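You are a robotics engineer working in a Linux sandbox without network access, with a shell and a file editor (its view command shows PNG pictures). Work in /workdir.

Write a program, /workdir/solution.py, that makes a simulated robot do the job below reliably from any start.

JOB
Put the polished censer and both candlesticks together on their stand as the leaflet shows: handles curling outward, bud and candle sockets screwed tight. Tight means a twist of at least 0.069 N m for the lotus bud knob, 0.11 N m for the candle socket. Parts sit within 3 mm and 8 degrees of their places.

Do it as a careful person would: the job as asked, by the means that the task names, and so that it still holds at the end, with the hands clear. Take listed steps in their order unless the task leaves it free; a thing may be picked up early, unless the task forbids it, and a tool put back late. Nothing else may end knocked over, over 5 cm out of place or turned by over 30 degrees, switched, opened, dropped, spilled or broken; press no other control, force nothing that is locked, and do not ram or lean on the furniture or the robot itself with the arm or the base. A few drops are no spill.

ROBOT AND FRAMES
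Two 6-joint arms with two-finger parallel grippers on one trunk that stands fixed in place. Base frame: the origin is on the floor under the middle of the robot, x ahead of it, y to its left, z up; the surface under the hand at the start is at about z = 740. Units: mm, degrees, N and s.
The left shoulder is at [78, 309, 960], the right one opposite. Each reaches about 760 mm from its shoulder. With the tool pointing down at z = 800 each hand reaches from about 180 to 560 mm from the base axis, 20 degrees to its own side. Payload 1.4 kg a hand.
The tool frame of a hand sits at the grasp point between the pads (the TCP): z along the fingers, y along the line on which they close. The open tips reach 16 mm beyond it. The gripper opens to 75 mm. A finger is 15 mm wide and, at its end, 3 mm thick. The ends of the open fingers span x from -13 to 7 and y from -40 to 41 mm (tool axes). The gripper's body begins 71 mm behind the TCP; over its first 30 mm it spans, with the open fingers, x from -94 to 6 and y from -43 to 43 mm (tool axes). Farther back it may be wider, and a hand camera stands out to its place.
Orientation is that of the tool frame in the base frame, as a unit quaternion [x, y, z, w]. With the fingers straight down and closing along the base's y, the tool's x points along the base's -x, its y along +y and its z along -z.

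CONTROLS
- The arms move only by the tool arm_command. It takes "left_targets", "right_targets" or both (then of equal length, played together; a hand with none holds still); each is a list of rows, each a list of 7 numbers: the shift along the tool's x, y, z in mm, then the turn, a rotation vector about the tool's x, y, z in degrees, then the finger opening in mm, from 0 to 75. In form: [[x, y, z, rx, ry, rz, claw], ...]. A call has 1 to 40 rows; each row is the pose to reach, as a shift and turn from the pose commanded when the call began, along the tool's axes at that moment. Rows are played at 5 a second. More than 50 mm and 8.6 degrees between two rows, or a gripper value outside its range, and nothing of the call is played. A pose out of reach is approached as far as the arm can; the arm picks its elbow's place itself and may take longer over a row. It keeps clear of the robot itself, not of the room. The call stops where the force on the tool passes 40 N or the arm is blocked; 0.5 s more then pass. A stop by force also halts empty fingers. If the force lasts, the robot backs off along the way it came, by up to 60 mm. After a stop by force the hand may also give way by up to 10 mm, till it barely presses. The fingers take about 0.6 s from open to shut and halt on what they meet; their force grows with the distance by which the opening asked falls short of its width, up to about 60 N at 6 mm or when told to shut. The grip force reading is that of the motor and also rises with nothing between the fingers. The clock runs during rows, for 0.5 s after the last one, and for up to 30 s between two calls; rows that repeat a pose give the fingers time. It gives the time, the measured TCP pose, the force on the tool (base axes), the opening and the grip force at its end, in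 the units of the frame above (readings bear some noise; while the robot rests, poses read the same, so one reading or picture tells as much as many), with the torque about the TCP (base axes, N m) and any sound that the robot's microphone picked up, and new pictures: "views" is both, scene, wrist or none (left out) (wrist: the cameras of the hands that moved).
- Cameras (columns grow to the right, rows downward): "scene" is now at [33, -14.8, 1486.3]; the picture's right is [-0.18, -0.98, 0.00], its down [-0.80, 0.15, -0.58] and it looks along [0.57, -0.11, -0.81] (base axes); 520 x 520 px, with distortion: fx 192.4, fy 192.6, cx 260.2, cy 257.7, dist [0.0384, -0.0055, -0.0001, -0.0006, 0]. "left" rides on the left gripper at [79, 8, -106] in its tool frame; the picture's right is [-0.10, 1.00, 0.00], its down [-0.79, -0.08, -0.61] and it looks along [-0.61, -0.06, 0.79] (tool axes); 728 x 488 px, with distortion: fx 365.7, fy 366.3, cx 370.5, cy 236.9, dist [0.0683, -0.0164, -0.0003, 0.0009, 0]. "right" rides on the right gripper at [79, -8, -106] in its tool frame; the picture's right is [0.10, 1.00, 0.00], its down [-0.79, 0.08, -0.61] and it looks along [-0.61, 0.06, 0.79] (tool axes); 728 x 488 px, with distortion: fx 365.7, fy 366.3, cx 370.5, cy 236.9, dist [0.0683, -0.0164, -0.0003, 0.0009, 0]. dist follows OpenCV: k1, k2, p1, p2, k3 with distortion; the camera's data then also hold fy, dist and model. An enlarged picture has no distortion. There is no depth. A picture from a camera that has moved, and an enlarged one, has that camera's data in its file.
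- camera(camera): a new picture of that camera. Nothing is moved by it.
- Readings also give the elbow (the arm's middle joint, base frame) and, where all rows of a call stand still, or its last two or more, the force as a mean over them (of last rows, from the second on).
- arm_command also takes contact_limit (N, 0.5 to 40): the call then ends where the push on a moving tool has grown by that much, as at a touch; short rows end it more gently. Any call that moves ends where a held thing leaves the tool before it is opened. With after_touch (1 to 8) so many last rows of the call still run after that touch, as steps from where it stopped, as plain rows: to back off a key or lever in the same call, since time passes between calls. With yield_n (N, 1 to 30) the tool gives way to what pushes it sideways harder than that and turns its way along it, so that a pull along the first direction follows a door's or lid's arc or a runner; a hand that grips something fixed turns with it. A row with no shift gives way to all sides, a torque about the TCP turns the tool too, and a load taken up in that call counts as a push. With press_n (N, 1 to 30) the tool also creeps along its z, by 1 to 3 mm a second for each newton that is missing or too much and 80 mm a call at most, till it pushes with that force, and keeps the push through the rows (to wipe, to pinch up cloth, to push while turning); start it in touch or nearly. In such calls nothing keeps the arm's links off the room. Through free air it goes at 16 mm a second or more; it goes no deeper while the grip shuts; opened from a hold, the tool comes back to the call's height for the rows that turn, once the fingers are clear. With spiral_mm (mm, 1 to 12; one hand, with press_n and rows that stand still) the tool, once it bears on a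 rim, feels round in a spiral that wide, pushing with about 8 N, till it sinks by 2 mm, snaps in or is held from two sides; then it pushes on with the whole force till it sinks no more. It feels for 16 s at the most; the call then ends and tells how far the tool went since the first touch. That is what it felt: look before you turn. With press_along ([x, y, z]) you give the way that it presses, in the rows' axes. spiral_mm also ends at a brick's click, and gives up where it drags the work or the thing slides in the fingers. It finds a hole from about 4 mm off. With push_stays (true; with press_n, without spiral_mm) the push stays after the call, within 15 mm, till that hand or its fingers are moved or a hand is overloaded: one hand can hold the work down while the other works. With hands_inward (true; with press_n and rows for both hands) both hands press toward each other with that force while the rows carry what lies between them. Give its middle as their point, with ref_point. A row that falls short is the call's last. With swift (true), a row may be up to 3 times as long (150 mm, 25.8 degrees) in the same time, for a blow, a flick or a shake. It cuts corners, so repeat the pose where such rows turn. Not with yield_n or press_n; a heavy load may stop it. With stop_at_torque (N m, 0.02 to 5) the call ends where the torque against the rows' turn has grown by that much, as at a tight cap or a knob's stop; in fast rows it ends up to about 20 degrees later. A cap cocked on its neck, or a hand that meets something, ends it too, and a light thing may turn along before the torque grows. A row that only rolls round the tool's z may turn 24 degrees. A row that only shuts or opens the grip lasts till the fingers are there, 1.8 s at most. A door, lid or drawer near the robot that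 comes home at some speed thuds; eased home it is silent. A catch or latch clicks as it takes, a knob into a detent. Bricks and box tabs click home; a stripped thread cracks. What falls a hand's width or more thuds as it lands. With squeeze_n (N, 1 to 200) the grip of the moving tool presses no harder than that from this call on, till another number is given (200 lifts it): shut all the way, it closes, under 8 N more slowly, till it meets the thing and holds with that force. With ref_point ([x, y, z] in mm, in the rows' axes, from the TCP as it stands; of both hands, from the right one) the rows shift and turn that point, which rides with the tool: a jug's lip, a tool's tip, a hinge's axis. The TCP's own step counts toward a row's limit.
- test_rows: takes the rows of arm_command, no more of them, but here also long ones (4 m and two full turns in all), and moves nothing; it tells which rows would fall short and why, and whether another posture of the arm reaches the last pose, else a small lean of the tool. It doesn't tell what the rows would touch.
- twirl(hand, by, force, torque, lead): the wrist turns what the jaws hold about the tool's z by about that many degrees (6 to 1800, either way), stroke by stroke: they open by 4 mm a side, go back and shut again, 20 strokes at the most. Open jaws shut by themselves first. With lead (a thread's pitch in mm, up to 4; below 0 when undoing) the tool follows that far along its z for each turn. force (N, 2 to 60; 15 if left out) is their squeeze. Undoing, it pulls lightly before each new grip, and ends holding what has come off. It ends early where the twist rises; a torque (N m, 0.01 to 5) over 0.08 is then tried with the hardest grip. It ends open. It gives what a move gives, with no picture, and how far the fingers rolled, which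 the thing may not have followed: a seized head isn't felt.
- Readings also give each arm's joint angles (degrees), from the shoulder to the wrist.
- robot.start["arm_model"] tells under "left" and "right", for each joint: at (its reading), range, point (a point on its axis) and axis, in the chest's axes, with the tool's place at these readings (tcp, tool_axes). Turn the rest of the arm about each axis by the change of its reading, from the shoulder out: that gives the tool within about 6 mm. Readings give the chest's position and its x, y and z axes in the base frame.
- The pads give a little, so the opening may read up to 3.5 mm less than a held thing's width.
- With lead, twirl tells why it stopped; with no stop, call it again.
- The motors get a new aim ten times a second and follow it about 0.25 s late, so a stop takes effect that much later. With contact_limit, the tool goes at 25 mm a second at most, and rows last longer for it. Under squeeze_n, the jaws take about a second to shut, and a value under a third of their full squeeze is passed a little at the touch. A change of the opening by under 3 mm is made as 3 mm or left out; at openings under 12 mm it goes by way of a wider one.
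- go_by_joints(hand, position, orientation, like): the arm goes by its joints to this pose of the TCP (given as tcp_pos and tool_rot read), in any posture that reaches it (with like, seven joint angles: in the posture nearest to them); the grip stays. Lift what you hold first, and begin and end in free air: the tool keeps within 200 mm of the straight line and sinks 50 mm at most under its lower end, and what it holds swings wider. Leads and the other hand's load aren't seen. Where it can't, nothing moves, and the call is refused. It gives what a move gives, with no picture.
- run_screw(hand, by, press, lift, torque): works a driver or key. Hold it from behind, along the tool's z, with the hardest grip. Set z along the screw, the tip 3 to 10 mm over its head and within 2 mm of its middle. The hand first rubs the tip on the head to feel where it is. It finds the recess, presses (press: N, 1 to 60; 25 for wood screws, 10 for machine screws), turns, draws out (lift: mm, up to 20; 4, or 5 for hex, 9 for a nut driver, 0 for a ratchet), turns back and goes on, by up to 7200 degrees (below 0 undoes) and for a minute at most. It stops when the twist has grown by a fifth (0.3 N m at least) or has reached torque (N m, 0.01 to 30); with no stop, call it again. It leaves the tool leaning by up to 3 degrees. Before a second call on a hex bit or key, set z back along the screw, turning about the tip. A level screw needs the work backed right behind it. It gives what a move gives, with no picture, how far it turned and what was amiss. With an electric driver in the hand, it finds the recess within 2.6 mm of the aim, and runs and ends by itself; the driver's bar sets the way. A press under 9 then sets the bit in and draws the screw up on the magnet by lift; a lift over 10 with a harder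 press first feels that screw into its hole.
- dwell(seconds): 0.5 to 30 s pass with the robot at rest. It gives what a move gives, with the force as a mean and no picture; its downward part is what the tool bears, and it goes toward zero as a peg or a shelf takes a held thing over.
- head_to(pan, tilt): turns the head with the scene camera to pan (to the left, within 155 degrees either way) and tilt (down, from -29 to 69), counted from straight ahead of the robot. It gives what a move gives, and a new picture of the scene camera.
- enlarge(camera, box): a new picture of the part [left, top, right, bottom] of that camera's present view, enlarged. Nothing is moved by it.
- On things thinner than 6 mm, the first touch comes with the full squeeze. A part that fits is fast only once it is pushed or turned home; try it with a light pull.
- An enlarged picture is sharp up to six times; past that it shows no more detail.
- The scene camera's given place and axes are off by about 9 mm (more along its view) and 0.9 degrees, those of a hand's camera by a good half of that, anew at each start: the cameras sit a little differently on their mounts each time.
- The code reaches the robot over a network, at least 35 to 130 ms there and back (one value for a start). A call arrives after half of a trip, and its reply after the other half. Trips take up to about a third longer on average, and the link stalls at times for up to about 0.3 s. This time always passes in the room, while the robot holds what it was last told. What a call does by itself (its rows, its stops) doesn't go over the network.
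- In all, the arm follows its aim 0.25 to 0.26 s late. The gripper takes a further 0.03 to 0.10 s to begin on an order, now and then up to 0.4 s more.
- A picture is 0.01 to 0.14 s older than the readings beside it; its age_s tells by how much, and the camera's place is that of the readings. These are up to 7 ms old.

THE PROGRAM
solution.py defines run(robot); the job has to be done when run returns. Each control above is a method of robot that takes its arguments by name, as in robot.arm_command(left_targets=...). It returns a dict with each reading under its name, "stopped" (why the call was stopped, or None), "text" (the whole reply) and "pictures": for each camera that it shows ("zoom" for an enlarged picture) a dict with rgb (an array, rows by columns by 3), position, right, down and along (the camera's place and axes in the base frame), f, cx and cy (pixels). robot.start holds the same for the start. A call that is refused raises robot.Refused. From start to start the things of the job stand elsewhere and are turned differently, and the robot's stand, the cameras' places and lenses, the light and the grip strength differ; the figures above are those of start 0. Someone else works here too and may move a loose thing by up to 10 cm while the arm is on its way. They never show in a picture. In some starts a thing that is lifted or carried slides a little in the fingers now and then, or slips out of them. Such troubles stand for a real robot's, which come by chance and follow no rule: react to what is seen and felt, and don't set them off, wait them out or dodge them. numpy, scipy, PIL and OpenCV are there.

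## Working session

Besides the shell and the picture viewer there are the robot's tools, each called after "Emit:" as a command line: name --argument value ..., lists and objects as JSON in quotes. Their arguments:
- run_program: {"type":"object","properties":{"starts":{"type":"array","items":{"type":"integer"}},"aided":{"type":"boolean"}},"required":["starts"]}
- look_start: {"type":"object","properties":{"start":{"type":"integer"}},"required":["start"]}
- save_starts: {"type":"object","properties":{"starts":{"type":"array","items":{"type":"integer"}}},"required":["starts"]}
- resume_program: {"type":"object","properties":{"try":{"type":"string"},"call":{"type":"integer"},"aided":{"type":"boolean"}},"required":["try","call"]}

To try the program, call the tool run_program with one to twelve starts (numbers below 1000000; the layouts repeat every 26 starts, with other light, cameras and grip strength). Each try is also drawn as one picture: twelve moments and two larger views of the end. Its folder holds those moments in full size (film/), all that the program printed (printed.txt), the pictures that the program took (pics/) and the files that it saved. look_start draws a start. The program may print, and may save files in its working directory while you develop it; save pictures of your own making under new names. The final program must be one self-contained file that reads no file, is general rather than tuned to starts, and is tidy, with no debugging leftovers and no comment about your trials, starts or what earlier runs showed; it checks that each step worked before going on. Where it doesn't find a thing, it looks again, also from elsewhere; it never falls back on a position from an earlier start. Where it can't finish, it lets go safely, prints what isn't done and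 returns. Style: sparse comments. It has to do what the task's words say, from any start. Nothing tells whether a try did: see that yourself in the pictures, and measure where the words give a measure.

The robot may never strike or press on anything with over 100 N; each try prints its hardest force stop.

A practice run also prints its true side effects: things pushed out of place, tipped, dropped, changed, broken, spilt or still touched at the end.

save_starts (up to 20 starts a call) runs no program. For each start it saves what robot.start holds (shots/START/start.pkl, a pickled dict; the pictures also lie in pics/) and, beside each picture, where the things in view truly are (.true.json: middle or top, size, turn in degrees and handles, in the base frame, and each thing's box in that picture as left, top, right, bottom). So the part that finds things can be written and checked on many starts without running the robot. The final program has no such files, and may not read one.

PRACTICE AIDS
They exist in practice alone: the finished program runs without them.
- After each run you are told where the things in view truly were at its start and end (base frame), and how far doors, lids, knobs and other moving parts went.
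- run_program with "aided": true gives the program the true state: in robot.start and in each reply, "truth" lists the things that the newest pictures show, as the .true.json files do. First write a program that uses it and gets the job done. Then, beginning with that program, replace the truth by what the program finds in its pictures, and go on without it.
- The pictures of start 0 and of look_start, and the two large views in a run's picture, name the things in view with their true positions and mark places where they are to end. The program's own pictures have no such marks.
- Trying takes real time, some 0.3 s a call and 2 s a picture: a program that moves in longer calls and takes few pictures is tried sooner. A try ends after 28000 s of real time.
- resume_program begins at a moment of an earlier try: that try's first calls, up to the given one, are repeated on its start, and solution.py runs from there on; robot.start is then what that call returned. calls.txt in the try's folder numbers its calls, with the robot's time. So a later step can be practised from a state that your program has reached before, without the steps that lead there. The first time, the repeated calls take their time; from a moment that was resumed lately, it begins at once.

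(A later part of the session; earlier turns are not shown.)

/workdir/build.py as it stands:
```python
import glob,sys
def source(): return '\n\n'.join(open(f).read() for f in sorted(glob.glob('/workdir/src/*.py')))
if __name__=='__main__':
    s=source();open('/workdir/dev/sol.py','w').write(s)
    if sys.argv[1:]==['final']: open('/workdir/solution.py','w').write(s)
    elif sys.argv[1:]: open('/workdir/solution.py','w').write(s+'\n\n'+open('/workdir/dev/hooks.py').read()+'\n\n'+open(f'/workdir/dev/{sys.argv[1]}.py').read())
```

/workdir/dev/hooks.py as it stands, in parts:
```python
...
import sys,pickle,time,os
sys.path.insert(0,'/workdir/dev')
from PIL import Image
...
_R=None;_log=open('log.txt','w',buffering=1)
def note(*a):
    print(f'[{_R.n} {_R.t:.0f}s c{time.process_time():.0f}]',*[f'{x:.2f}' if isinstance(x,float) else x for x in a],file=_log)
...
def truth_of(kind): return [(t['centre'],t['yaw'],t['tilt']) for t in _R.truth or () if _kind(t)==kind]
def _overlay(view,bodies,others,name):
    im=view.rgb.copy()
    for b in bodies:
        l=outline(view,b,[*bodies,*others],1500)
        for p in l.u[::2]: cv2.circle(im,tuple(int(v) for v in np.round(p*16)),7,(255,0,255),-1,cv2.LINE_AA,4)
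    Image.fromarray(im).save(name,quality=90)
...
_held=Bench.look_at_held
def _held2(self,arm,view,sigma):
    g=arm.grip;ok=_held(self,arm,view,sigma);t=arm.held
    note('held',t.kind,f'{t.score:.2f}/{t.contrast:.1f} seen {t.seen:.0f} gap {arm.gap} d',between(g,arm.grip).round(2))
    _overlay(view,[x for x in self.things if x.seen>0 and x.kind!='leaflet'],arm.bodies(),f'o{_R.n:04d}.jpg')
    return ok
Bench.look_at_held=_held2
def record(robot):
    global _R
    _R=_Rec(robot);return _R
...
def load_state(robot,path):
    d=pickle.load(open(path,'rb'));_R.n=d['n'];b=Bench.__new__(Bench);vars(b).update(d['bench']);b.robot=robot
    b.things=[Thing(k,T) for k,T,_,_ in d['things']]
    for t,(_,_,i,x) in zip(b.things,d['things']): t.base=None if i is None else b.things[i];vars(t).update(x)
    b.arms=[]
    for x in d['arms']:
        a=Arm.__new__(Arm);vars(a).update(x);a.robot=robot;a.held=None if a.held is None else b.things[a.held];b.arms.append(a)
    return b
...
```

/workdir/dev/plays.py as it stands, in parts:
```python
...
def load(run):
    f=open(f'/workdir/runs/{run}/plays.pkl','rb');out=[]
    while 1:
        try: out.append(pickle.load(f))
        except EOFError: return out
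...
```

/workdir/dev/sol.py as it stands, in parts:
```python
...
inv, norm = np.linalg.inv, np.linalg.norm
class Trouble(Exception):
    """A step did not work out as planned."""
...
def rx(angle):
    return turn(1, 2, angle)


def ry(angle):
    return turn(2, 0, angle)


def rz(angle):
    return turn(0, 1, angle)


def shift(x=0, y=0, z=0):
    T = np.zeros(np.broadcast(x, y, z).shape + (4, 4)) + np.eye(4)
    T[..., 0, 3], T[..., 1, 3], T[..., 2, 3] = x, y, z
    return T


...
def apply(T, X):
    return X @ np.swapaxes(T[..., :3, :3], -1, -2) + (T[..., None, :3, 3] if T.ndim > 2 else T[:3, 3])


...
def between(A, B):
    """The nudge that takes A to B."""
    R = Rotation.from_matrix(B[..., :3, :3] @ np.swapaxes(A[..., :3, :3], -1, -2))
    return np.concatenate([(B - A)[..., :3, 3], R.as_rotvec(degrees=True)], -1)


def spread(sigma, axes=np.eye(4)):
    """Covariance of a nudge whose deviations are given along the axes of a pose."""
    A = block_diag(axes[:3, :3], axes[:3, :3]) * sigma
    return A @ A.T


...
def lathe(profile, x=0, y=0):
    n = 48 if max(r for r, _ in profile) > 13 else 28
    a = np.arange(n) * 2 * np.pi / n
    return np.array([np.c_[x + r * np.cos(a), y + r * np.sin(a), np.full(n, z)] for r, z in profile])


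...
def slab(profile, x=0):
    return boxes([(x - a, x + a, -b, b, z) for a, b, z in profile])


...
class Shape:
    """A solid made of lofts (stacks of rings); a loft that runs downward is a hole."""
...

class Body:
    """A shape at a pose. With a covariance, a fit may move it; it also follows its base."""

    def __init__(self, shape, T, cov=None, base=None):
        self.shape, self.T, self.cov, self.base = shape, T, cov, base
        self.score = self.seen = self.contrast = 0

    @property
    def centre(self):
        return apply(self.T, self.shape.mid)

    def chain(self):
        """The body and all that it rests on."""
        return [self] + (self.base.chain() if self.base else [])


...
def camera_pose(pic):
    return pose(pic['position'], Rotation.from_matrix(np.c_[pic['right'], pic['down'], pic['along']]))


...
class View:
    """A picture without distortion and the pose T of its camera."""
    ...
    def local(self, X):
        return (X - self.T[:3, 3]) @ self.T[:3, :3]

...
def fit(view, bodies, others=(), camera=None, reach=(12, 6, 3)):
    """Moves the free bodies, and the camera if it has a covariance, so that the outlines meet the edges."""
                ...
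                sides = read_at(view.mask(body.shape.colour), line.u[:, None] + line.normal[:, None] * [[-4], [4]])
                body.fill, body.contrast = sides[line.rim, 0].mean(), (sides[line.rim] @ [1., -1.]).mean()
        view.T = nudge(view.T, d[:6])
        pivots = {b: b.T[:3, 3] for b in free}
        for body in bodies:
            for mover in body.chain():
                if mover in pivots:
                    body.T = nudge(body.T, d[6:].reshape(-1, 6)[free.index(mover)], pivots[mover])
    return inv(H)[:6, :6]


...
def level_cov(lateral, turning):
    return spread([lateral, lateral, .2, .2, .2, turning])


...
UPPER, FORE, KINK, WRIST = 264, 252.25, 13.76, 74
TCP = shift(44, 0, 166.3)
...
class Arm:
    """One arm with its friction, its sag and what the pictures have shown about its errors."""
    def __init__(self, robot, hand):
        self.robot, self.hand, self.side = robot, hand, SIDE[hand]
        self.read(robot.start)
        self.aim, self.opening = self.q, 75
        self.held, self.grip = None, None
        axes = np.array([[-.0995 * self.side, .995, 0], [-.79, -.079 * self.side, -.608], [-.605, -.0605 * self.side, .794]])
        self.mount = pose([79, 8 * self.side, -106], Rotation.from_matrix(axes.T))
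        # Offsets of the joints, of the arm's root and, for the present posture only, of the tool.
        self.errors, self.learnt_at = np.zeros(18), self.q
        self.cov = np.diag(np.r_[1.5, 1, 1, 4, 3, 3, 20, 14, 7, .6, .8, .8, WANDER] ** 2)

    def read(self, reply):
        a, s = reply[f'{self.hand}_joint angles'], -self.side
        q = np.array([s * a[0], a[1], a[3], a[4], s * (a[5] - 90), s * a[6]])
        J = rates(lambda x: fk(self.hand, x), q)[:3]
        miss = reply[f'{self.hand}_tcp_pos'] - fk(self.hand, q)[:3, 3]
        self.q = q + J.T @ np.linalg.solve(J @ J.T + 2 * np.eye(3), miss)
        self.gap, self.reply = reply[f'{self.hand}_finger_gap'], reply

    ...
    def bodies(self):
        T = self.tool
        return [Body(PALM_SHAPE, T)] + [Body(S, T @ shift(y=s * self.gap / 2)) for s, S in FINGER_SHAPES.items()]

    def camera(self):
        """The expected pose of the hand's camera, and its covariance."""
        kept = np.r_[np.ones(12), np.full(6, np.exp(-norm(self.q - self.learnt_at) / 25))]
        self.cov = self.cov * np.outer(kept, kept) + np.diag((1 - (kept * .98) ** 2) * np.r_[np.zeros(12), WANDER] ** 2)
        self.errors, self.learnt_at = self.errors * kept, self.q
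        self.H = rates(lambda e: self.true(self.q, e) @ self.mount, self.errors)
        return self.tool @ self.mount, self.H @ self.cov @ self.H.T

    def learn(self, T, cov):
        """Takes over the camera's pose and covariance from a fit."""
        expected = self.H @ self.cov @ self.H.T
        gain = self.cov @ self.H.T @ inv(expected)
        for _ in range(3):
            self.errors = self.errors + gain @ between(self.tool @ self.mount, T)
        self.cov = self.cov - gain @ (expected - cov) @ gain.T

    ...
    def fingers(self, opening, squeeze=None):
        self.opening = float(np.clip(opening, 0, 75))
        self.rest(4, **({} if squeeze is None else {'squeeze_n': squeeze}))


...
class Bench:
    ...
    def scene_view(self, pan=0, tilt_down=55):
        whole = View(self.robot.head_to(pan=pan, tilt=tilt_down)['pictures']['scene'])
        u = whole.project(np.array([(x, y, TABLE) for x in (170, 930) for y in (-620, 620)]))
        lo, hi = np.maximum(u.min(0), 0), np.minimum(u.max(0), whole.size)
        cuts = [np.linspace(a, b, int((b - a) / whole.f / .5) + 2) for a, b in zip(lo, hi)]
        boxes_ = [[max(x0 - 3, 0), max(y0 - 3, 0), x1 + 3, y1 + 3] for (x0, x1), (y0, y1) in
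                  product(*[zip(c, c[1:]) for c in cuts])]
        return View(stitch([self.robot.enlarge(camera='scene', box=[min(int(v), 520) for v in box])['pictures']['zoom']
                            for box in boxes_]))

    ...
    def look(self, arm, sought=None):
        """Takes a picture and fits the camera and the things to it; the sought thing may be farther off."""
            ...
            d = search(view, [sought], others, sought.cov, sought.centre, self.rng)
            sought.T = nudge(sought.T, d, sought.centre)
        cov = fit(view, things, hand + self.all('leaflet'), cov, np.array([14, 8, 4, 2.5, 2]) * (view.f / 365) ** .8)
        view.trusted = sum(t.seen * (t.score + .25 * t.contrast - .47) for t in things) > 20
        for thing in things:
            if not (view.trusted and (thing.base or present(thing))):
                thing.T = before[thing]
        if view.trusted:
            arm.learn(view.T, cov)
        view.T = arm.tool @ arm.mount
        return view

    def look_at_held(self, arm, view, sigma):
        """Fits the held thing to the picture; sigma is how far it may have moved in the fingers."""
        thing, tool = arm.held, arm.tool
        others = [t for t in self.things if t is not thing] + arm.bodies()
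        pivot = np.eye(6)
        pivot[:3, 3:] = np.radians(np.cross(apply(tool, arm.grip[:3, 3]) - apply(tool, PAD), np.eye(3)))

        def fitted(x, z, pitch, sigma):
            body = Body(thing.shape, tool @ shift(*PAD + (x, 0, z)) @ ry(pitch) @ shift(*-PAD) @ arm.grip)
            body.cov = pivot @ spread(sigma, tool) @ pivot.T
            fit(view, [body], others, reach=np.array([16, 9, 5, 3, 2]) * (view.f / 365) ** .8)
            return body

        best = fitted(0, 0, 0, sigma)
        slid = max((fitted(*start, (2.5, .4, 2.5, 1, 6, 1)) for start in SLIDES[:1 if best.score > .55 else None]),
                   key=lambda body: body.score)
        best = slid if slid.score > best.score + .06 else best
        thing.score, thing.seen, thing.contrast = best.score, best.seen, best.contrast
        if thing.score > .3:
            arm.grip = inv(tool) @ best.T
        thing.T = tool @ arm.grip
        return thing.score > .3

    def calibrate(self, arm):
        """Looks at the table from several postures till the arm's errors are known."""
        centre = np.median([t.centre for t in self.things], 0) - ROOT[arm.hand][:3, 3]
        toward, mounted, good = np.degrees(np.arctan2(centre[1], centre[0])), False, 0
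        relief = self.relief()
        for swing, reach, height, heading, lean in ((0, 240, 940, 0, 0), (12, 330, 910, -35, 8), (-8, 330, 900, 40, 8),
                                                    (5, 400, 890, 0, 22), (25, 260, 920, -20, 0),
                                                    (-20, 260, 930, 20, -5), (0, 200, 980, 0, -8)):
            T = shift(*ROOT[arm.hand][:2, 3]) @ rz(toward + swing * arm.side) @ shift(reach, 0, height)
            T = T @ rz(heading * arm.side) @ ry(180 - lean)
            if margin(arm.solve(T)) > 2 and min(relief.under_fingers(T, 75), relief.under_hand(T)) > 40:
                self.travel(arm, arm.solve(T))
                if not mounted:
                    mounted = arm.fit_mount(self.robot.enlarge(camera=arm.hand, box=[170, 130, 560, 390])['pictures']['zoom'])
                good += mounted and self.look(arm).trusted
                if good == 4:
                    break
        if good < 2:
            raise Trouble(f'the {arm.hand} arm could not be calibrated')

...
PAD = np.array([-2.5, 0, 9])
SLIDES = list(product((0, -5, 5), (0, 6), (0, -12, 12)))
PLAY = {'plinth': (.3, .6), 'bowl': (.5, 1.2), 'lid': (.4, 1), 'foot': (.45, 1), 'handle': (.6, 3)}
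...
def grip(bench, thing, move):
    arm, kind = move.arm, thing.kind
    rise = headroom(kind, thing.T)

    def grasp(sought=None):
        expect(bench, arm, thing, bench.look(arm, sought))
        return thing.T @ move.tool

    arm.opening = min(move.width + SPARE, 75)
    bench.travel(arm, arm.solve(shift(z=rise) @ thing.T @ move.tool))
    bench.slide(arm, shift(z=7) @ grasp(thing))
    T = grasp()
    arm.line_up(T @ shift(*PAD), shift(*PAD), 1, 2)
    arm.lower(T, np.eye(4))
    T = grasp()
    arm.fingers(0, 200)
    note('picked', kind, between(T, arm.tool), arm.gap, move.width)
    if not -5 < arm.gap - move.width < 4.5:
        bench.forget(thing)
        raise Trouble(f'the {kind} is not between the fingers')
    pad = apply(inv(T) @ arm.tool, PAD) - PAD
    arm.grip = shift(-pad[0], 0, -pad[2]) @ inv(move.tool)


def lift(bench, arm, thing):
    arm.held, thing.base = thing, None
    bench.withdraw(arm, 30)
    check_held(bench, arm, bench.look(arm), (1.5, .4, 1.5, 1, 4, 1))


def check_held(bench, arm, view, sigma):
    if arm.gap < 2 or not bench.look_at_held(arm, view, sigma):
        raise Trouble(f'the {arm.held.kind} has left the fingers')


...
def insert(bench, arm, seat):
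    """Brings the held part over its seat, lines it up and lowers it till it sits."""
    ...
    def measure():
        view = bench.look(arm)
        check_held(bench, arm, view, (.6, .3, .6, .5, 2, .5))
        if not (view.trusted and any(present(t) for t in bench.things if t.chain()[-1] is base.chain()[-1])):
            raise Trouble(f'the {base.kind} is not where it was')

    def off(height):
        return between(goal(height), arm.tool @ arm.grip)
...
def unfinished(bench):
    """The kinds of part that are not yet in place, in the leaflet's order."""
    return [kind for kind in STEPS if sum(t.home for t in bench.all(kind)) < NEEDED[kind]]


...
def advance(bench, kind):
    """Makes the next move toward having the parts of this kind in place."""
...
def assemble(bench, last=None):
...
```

```bash
cd /workdir && cat > dev/ed.py <<'E'
def sub(p,old,new):
    p='/workdir/'+p;s=open(p).read();assert s.count(old)==1,(p,old,s.count(old));open(p,'w').write(s.replace(old,new))
def cut(p,a,b,new):
    p='/workdir/'+p;s=open(p).read();i=s.index(a);j=s.index(b,i) if b else len(s);open(p,'w').write(s[:i]+new+s[j:])
A,S,V,D,W,P,J,H=['src/'+f+'.py' for f in 'a_base b_shapes c_vision d_arm e_world f_plan g_job h_run'.split()];K='dev/hooks.py'
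E
cat > /tmp/e.py <<'E'
import sys;sys.path.insert(0,'/workdir/dev')
from ed import *
sub(V,"    return inv(H)[:6, :6]\n","    return inv(H)\n")
sub(W,"arm.learn(view.T, cov)","arm.learn(view.T, cov[:6, :6])")
cut(W,'    def look_at_held','    def calibrate','''    def look_aside(self, arm, base):
        """The scene camera's picture of a base and of the hand over it, fitted to that base."""
        pic = self.scene
        u = cv2.projectPoints(apply(inv(camera_pose(pic) @ self.scene_error), base.centre[None]), np.zeros(3), np.zeros(3),
                              np.array([[pic['f'], 0, pic['cx']], [0, pic['fy'], pic['cy']], [0, 0, 1]]),
                              np.array(pic['dist']))[0].ravel().clip(40, 480)
        view = View(self.robot.enlarge(camera='scene', box=[int(v) for v in (*u - 40, *u + 40)])['pictures']['zoom'])
        view.T = view.T @ self.scene_error
        group = [t for t in self.things if t.chain()[-1] is base.chain()[-1]]
        for thing in group:
            thing.cov = level_cov(*PLAY[thing.kind]) if thing.base and thing.kind in PLAY else None
        others = [t for t in self.things if t not in group] + arm.bodies() + arm.links()
        fit(view, group, others, spread([3, 3, 3, .25, .25, .25]), (10, 5, 3, 2))
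        return view

    def look_at_held(self, arm, views):
        """Fits the held thing to the pictures; it may have slid in the fingers."""
        thing, tool = arm.held, arm.tool
        others = [t for t in self.things if t is not thing] + arm.bodies()
        pivot = np.eye(6)
        pivot[:3, 3:] = np.radians(np.cross(apply(tool, arm.grip[:3, 3]) - apply(tool, PAD), np.eye(3)))

        def fitted(x, z, pitch, sigma):
            body = Body(thing.shape, tool @ shift(*PAD + (x, 0, z)) @ ry(pitch) @ shift(*-PAD) @ arm.gripped)
            body.cov, body.worth, body.scores = pivot @ spread(sigma, tool) @ pivot.T, 0, []
            for view in views:
                px = (view.f / view.local(body.centre)[2] / 2.6) ** .5
                body.cov = fit(view, [body], others + arm.links() * (view is not views[-1]),
                               reach=np.array([14, 8, 4, 2, 1]) * px + 1)[6:, 6:]
                body.worth += body.seen * (body.score - .3)
                body.scores += [body.score] * bool(body.seen > 60)
            return body

        best = fitted(0, 0, 0, (.9, .4, .9, .7, 1.5, .7))
        starts = SLIDES[:1 if min(best.scores, default=1) > .5 else None]
        slid = max((fitted(*start, (2.5, .4, 2.5, 1, 6, 1)) for start in starts), key=lambda body: body.worth)
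        note('fits', best.worth, np.round(best.scores, 2), between(tool @ arm.gripped, best.T).round(1), slid.worth, np.round(slid.scores, 2), between(tool @ arm.gripped, slid.T).round(1))
        if slid.worth > 1.25 * best.worth + 12:
            best, arm.gripped = slid, inv(tool) @ slid.T
        thing.T, arm.grip = best.T, inv(tool) @ best.T
        return max(best.scores, default=1) > .3

''')
sub(W,"        whole = View(self.robot.head_to(pan=pan, tilt=tilt_down)['pictures']['scene'])\n","        self.scene = self.robot.head_to(pan=pan, tilt=tilt_down)['pictures']['scene']\n        whole = View(self.scene)\n")
sub(D,"self.held, self.grip = None, None","self.held = self.grip = self.gripped = None")
sub(D,'''    def camera(self):''','''    def links(self):
        """The wrist and the forearm, for what they hide."""
        wrist = self.tool @ inv(TCP)
        fore = wrist @ rz(-self.q[5]) @ rx(-self.q[4]) @ shift(z=-WRIST) @ ry(-self.q[3] - KINK)
        return [Body(WRIST_SHAPE, wrist), Body(FORE_SHAPE, fore), Body(CAMERA_SHAPE, self.tool)]

    def camera(self):''')
sub(S,'''

class Body:''','''WRIST_SHAPE = Shape([lathe([(45, -110), (45, 60)])], None, step=20, cell=4)
FORE_SHAPE = Shape([lathe([(45, -290), (45, 30)])], None, step=20, cell=4)
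CAMERA_SHAPE = Shape([slab([(45, 24, -128), (45, 24, -90)], 52)], None, step=20, cell=4)


class Body:''')
sub(J,"arm.grip = shift(-pad[0]","arm.grip = arm.gripped = shift(-pad[0]")
sub(J,"check_held(bench, arm, bench.look(arm), (1.5, .4, 1.5, 1, 4, 1))","check_held(bench, arm, [bench.look(arm)])")
sub(J,'''def check_held(bench, arm, view, sigma):
    if arm.gap < 2 or not bench.look_at_held(arm, view, sigma):''','''def check_held(bench, arm, views):
    if arm.gap < 2 or not bench.look_at_held(arm, views):''')
sub(J,'''        check_held(bench, arm, view, (.6, .3, .6, .5, 2, .5))
''','')
sub(J,'''            raise Trouble(f'the {base.kind} is not where it was')
''','''            raise Trouble(f'the {base.kind} is not where it was')
        check_held(bench, arm, [bench.look_aside(arm, base), view])
''')
cut(K,'def _held2','Bench.look_at_held=','''def _held2(self,arm,views):
    g=arm.grip
    pickle.dump(dict(views=[dict(rgb=v.rgb,f=v.f,c=v.c,T=v.T) for v in views],things=[(t.kind,t.T) for t in self.things if t is not arm.held],kind=arm.held.kind,tool=arm.tool,q=arm.q,gap=arm.gap,grip=arm.gripped,hand=arm.hand,truth=_R.truth),open(f'held{_R.n:04d}.pkl','wb')) if _DUMP else 0
    ok=_held(self,arm,views);t=arm.held
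    note('held',t.kind,f'- seen 0 gap {arm.gap} d',between(g,arm.grip).round(2))
    for v,c in zip(views[::-1],'oa'): _overlay(v,[x for x in self.things if (x.seen>0 or x is t) and x.kind!='leaflet'],arm.bodies()+arm.links()*(c=='a'),f'{c}{_R.n:04d}.jpg')
    return ok
_DUMP=False
''')
E
python /tmp/e.py; cat > dev/x4.py <<'E'
_DUMP=True
def run(robot):
    robot=record(robot)
    import glob
    # pick the state whose arm readings match
    best=None
    for f in glob.glob('/workdir/runs/034_start*/state_bud.pkl'):
        d=pickle.load(open(f,'rb'));a=Arm(robot,'left');b=Arm(robot,'right');e=norm(d['arms'][0]['q']-a.q)+norm(d['arms'][1]['q']-b.q)
        if best is None or e<best[0]: best=e,f
    B=load_state(robot,best[1]);note(best)
    B.scene=robot.camera(camera='scene')['pictures']['scene']
    for a in B.arms: a.gripped=None
    B.setbacks=7
    assemble(B,'foot')
E
python build.py x4; grep STATE runs/034_start*/log.txt | grep "bud\|lid"
```

```text
runs/034_start11/log.txt:[272 386s c70] STATE lid
runs/034_start11/log.txt:[556 960s c101] STATE bud
runs/034_start14/log.txt:[177 231s c29] STATE lid
runs/034_start14/log.txt:[372 688s c48] STATE bud
runs/034_start3/log.txt:[209 326s c56] STATE lid
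runs/034_start3/log.txt:[366 740s c73] STATE bud
runs/034_start9/log.txt:[151 210s c25] STATE lid
runs/034_start9/log.txt:[309 640s c41] STATE bud
```

```bash
cd /workdir && python - <<'E'
s=open('dev/x4.py').read()
s=s.replace("    B.setbacks=7\n    assemble(B,'foot')\n","""    try:
        while 'handle' in unfinished(B): advance(B,'handle')
    except Trouble as e: note('TROUBLE',e,truth_of('handle'))
""")
open('dev/x4.py','w').write(s)
E
python build.py x4
```

```text
(no output)
```

Emit:
resume_program --try "034_start9" --call 309 --aided true

```text
start 9: the program ran to its end; ended at 785 s after 109 calls; force stops 0; side effects: none; picture: runs/035_start9/film.png
truly, at the start (base frame, mm): altar stand middle [406.0, 67.0, 752.0], turned -80.0 degrees; censer plinth middle [584.0, 146.0, 751.0], turned 170.0 degrees; censer bowl middle [325.0, -369.0, 774.0], turned 82.0 degrees; censer lid middle [417.0, -223.0, 758.0], turned -113.0 degrees; censer handle middle [549.0, 364.0, 779.0], turned -1.0 degrees; candlestick foot middle [309.0, 387.0, 794.0], turned -98.0 degrees; candlestick stem middle [408.0, 423.0, 767.0], turned 60.0 degrees; wax dish middle [407.0, 345.0, 746.0], turned -121.0 degrees; censer handle middle [548.0, 308.0, 779.0], turned -1.0 degrees; candlestick foot middle [508.0, -301.0, 794.0], turned -130.0 degrees; candlestick stem middle [681.0, -209.0, 767.0], turned -177.0 degrees; wax dish middle [585.0, -142.0, 746.0], turned -176.0 degrees; lotus bud knob middle [570.0, 63.0, 750.0], turned 43.0 degrees; candle socket middle [288.0, 170.0, 751.0], turned 17.0 degrees; candle socket middle [273.0, -95.0, 751.0], turned -135.0 degrees; handle block middle [539.0, 337.0, 751.0], turned -91.0 degrees
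truly, at the end (base frame, mm): altar stand middle [406.0, 67.0, 752.0], turned -80.0 degrees; censer plinth middle [406.0, 67.0, 769.0], turned 99.0 degrees; censer bowl middle [407.0, 68.0, 807.0], turned 99.0 degrees; censer lid middle [407.0, 69.0, 854.0], turned 122.0 degrees; censer handle middle [398.0, 121.0, 843.0], turned 99.0 degrees; candlestick foot middle [309.0, 387.0, 794.0], turned -98.0 degrees; candlestick stem middle [408.0, 423.0, 767.0], turned 60.0 degrees; wax dish middle [407.0, 345.0, 746.0], turned -121.0 degrees; censer handle middle [415.0, 15.0, 843.0], turned -80.0 degrees; candlestick foot middle [508.0, -301.0, 794.0], turned -130.0 degrees; candlestick stem middle [681.0, -209.0, 767.0], turned -177.0 degrees; wax dish middle [585.0, -142.0, 746.0], turned -176.0 degrees; lotus bud knob middle [407.0, 69.0, 879.0], turned -138.0 degrees; candle socket middle [288.0, 170.0, 751.0], turned 17.0 degrees; candle socket middle [273.0, -95.0, 751.0], turned -135.0 degrees; handle block middle [537.0, 336.0, 751.0], turned -92.0 degrees
```

```bash
cd /workdir; grep -v " look \| held " runs/035_start9/log.txt | cut -c1-170; ls runs/035_start9/a*.jpg | tr '\n' ' '; python -c "
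from PIL import Image;import glob
print(Image.open(sorted(glob.glob('runs/035_start9/a*.jpg'))[0]).size)"
```

```text
[309 0s c2] (np.float64(1.7738715997037184), '/workdir/runs/034_start9/state_bud.pkl')
[310 0s c2] bring handle left 0.28 [530.31 317.23 778.79] False
[318 654s c3] picked handle [ 0.19  0.45 -0.22 -0.06  1.44  0.76] 5.50 6
[320 656s c3] fits 65.20 [0.64] [ 0.1 -0.1  0.4 -0.1  0.2 -0.2] 74.90 [0.7] [-1.  -0.1  1.8  0.1  3.8 -0.4]
[323 662s c4] fits 54.49 [0.59] [ 0.1 -0.2 -0.2 -0.3 -0.1 -0.1] 60.88 [0.64] [ 0.1 -0.2  0.3  1.7  0.2 -0.3]
[326 665s c4] fits 48.31 [0.57] [ 0.1 -0.4  0.3 -0.1  0.  -0.1] 51.02 [0.58] [ 0.  -0.3  0.5  0.6  0.2 -0.2]
[326 665s c4] over [ 1.52 -0.53  7.36 -0.02  0.09  0.72]
[333 674s c5] trimmed [ 0.    1.12  0.   -0.03  0.08  0.  ]
[334 676s c5] entry [-0.25 -0.14 -4.69  0.2   1.38  0.54]
[336 676s c6] fits 9.12 [0.43] [-0.1  0.1 -0.2 -0.  -0.1 -0. ] 19.00 [0.52] [  1.   -6.1   0.3 -12.2  -2.    0.4]
[336 676s c6] entry [-1.33 -0.26 -5.09  0.36  1.37  0.33]
[339 681s c6] seated [-1.57 -0.86 -1.44 -0.05  0.2  -0.23]
[343 686s c6] DONE handle 0.57 0.63 dz 0.34 sc 0.57 [([549.0, 364.0, 779.0], -1.0, 0), ([415.0, 15.0, 843.0], -81.0, 0)]
[343 686s c6] bring handle left 7.03 [532.5  372.85 778.71] True
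[352 700s c7] picked handle [-0.12  1.16  0.7  -0.24  0.41  0.37] 5.50 6
[354 702s c7] fits 56.56 [0.64] [-0.4 -0.2 -0.  -0.2  0.4 -0.1] 72.16 [0.74] [-1.1 -0.2  0.8 -0.3  3.1 -0.2]
[357 706s c8] fits 57.46 [0.25 0.69] [ 0.2 -0.3  0.1 -0.4 -0.2 -0.1] 109.51 [0.5  0.76] [ 0.  -2.6  2.4 -5.1  0.  -0.3]
[360 710s c9] fits 94.51 [0.48 0.72] [ 0.1 -0.2 -0.1 -0.4 -0.  -0.1] 93.74 [0.36 0.59] [ 0.1  0.6  0.2 10.1 -0.7 -0.3]
[360 710s c9] over [ 0.08  0.42  6.49 -0.6  -0.09 -0.46]
[367 717s c10] fits 89.82 [0.46 0.73] [ 0.1  0.2 -0.2 -0.1 -0.1 -0.1] 96.75 [0.39 0.6 ] [ 0.2  1.2 -0.9 10.2 -0.6 -0.2]
[367 717s c11] over [ 3.02 -0.43  7.01 -0.02 -0.91 -0.14]
[368 720s c11] trimmed [ 0.    0.91  0.   -0.02 -0.06  0.  ]
[369 722s c11] entry [-2.17  0.74 -4.6  -0.05  0.52 -0.  ]
[371 722s c12] fits 53.86 [0.4  0.57] [ 0.1  0.1  0.  -0.1  0.  -0. ] 63.06 [0.51 0.55] [ 0.2  0.1  0.4  0.5 -0.  -0.2]
[371 722s c12] entry [-0.42 -0.24 -4.03 -0.06  0.46  0.34]
[374 727s c12] seated [-0.37  0.37  0.82 -0.04  0.18 -0.17]
[378 732s c12] DONE handle 0.66 0.90 dz 1.99 sc 0.71 [([538.0, 318.0, 779.0], 88.0, 0), ([415.0, 15.0, 843.0], -81.0, 0)]
[378 732s c12] bring handle left 1.36 [519.44 327.43 778.23] False
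[388 750s c13] picked handle [-0.07  1.84  0.01 -0.22  0.38 -0.51] 5.10 6
[390 752s c14] fits 94.40 [0.64] [-0.1 -0.3  0.3 -0.4 -0.2  0.2] 100.18 [0.65] [-0.1  0.   1.  -0.7 -0.2  0.3]
[393 757s c15] fits 54.74 [0.5] [-0.2 -0.3  0.2 -0.3 -0.2  0.3] 73.54 [0.48] [-1.5 12.6 -1.7 12.1  1.1  0.2]
[396 760s c16] fits 73.69 [0.56] [-0.1 -0.2  0.2 -0.2 -0.2  0.3] 76.40 [0.56] [-0.1  0.3  0.8 -0.6 -0.2  0.4]
[396 760s c16] over [ 2.07  1.65  6.92  0.4   0.08 -0.85]
[403 767s c17] fits 83.03 [0.6] [ 0.1 -0.3  0.2 -0.4 -0.5  0.3] 97.84 [0.61] [-0.1  2.1  0.   1.6 -0.3  0.4]
[403 767s c17] over [ 1.53 -1.35  6.55  0.06 -0.26 -0.12]
[406 772s c17] trimmed [ 0.    1.07  0.   -0.02 -0.04  0.  ]
[409 776s c17] entry [-0.97  0.22 -5.83  0.94  1.05 -0.16]
[411 776s c17] fits 62.39 [0.54] [-0.2  0.1  0.1  0.1 -0.2  0.2] 80.35 [0.61] [-0.3  2.9 -0.6  2.9 -0.1  0.2]
[411 776s c17] entry [-0.14  0.1  -5.38  1.51  1.53 -0.78]
[414 781s c17] seated [ 0.33  0.49 -0.83  0.17 -0.07 -0.06]
[418 785s c18] TROUBLE the handle is not where it was [([398.0, 121.0, 843.0], 99.0, 0), ([415.0, 15.0, 843.0], -80.0, 0)]
runs/035_start9/a0323.jpg runs/035_start9/a0326.jpg runs/035_start9/a0336.jpg runs/035_start9/a0357.jpg runs/035_start9/a0360.jpg runs/035_start9/a0367.jpg runs/035_start9/a0371.jpg runs/035_start9/a0393.jpg runs/035_start9/a0396.jpg runs/035_start9/a0403.jpg runs/035_start9/a0411.jpg (520, 520)
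```

```bash
cd /workdir && wc -l src/*.py dev/*.py && ls runs | tail -20
```

```text
    97 src/a_base.py
   212 src/b_shapes.py
   312 src/c_vision.py
   227 src/d_arm.py
   328 src/e_world.py
   277 src/f_plan.py
   199 src/g_job.py
    53 src/h_run.py
    28 dev/armfit.py
    49 dev/armfit2.py
    33 dev/armfit3.py
    32 dev/ba.py
    66 dev/calcams.py
    27 dev/campose.py
    12 dev/chk.py
    15 dev/dbg.py
     5 dev/ed.py
    51 dev/fingerfit.py
     6 dev/hand.py
    78 dev/hooks.py
    22 dev/ins.py
   100 dev/kin.py
    26 dev/layouts.py
    41 dev/models.py
    20 dev/mosaic.py
    15 dev/plays.py
    18 dev/plot.py
    11 dev/show.py
  1719 dev/sol.py
    31 dev/survey_fit.py
    53 dev/t_body.py
    19 dev/t_cal.py
    20 dev/t_find.py
    37 dev/t_fr.py
    30 dev/t_fr2.py
    10 dev/t_h.py
    16 dev/t_leaf.py
    17 dev/t_mask.py
    17 dev/t_reh.py
    13 dev/t_route.py
    16 dev/t_seats.py
    16 dev/t_stand.py
   164 dev/vis.py
    10 dev/x1.py
    26 dev/x2.py
    19 dev/x3.py
    15 dev/x4.py
  4608 total
024_start14
024_start9
025_start14
025_start9
026_start9
027_start9
028_start9
029_start9
030_start9
031_start9
032_start9
033_start11
033_start12
033_start14
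033_start9
034_start11
034_start14
034_start3
034_start9
035_start9
```

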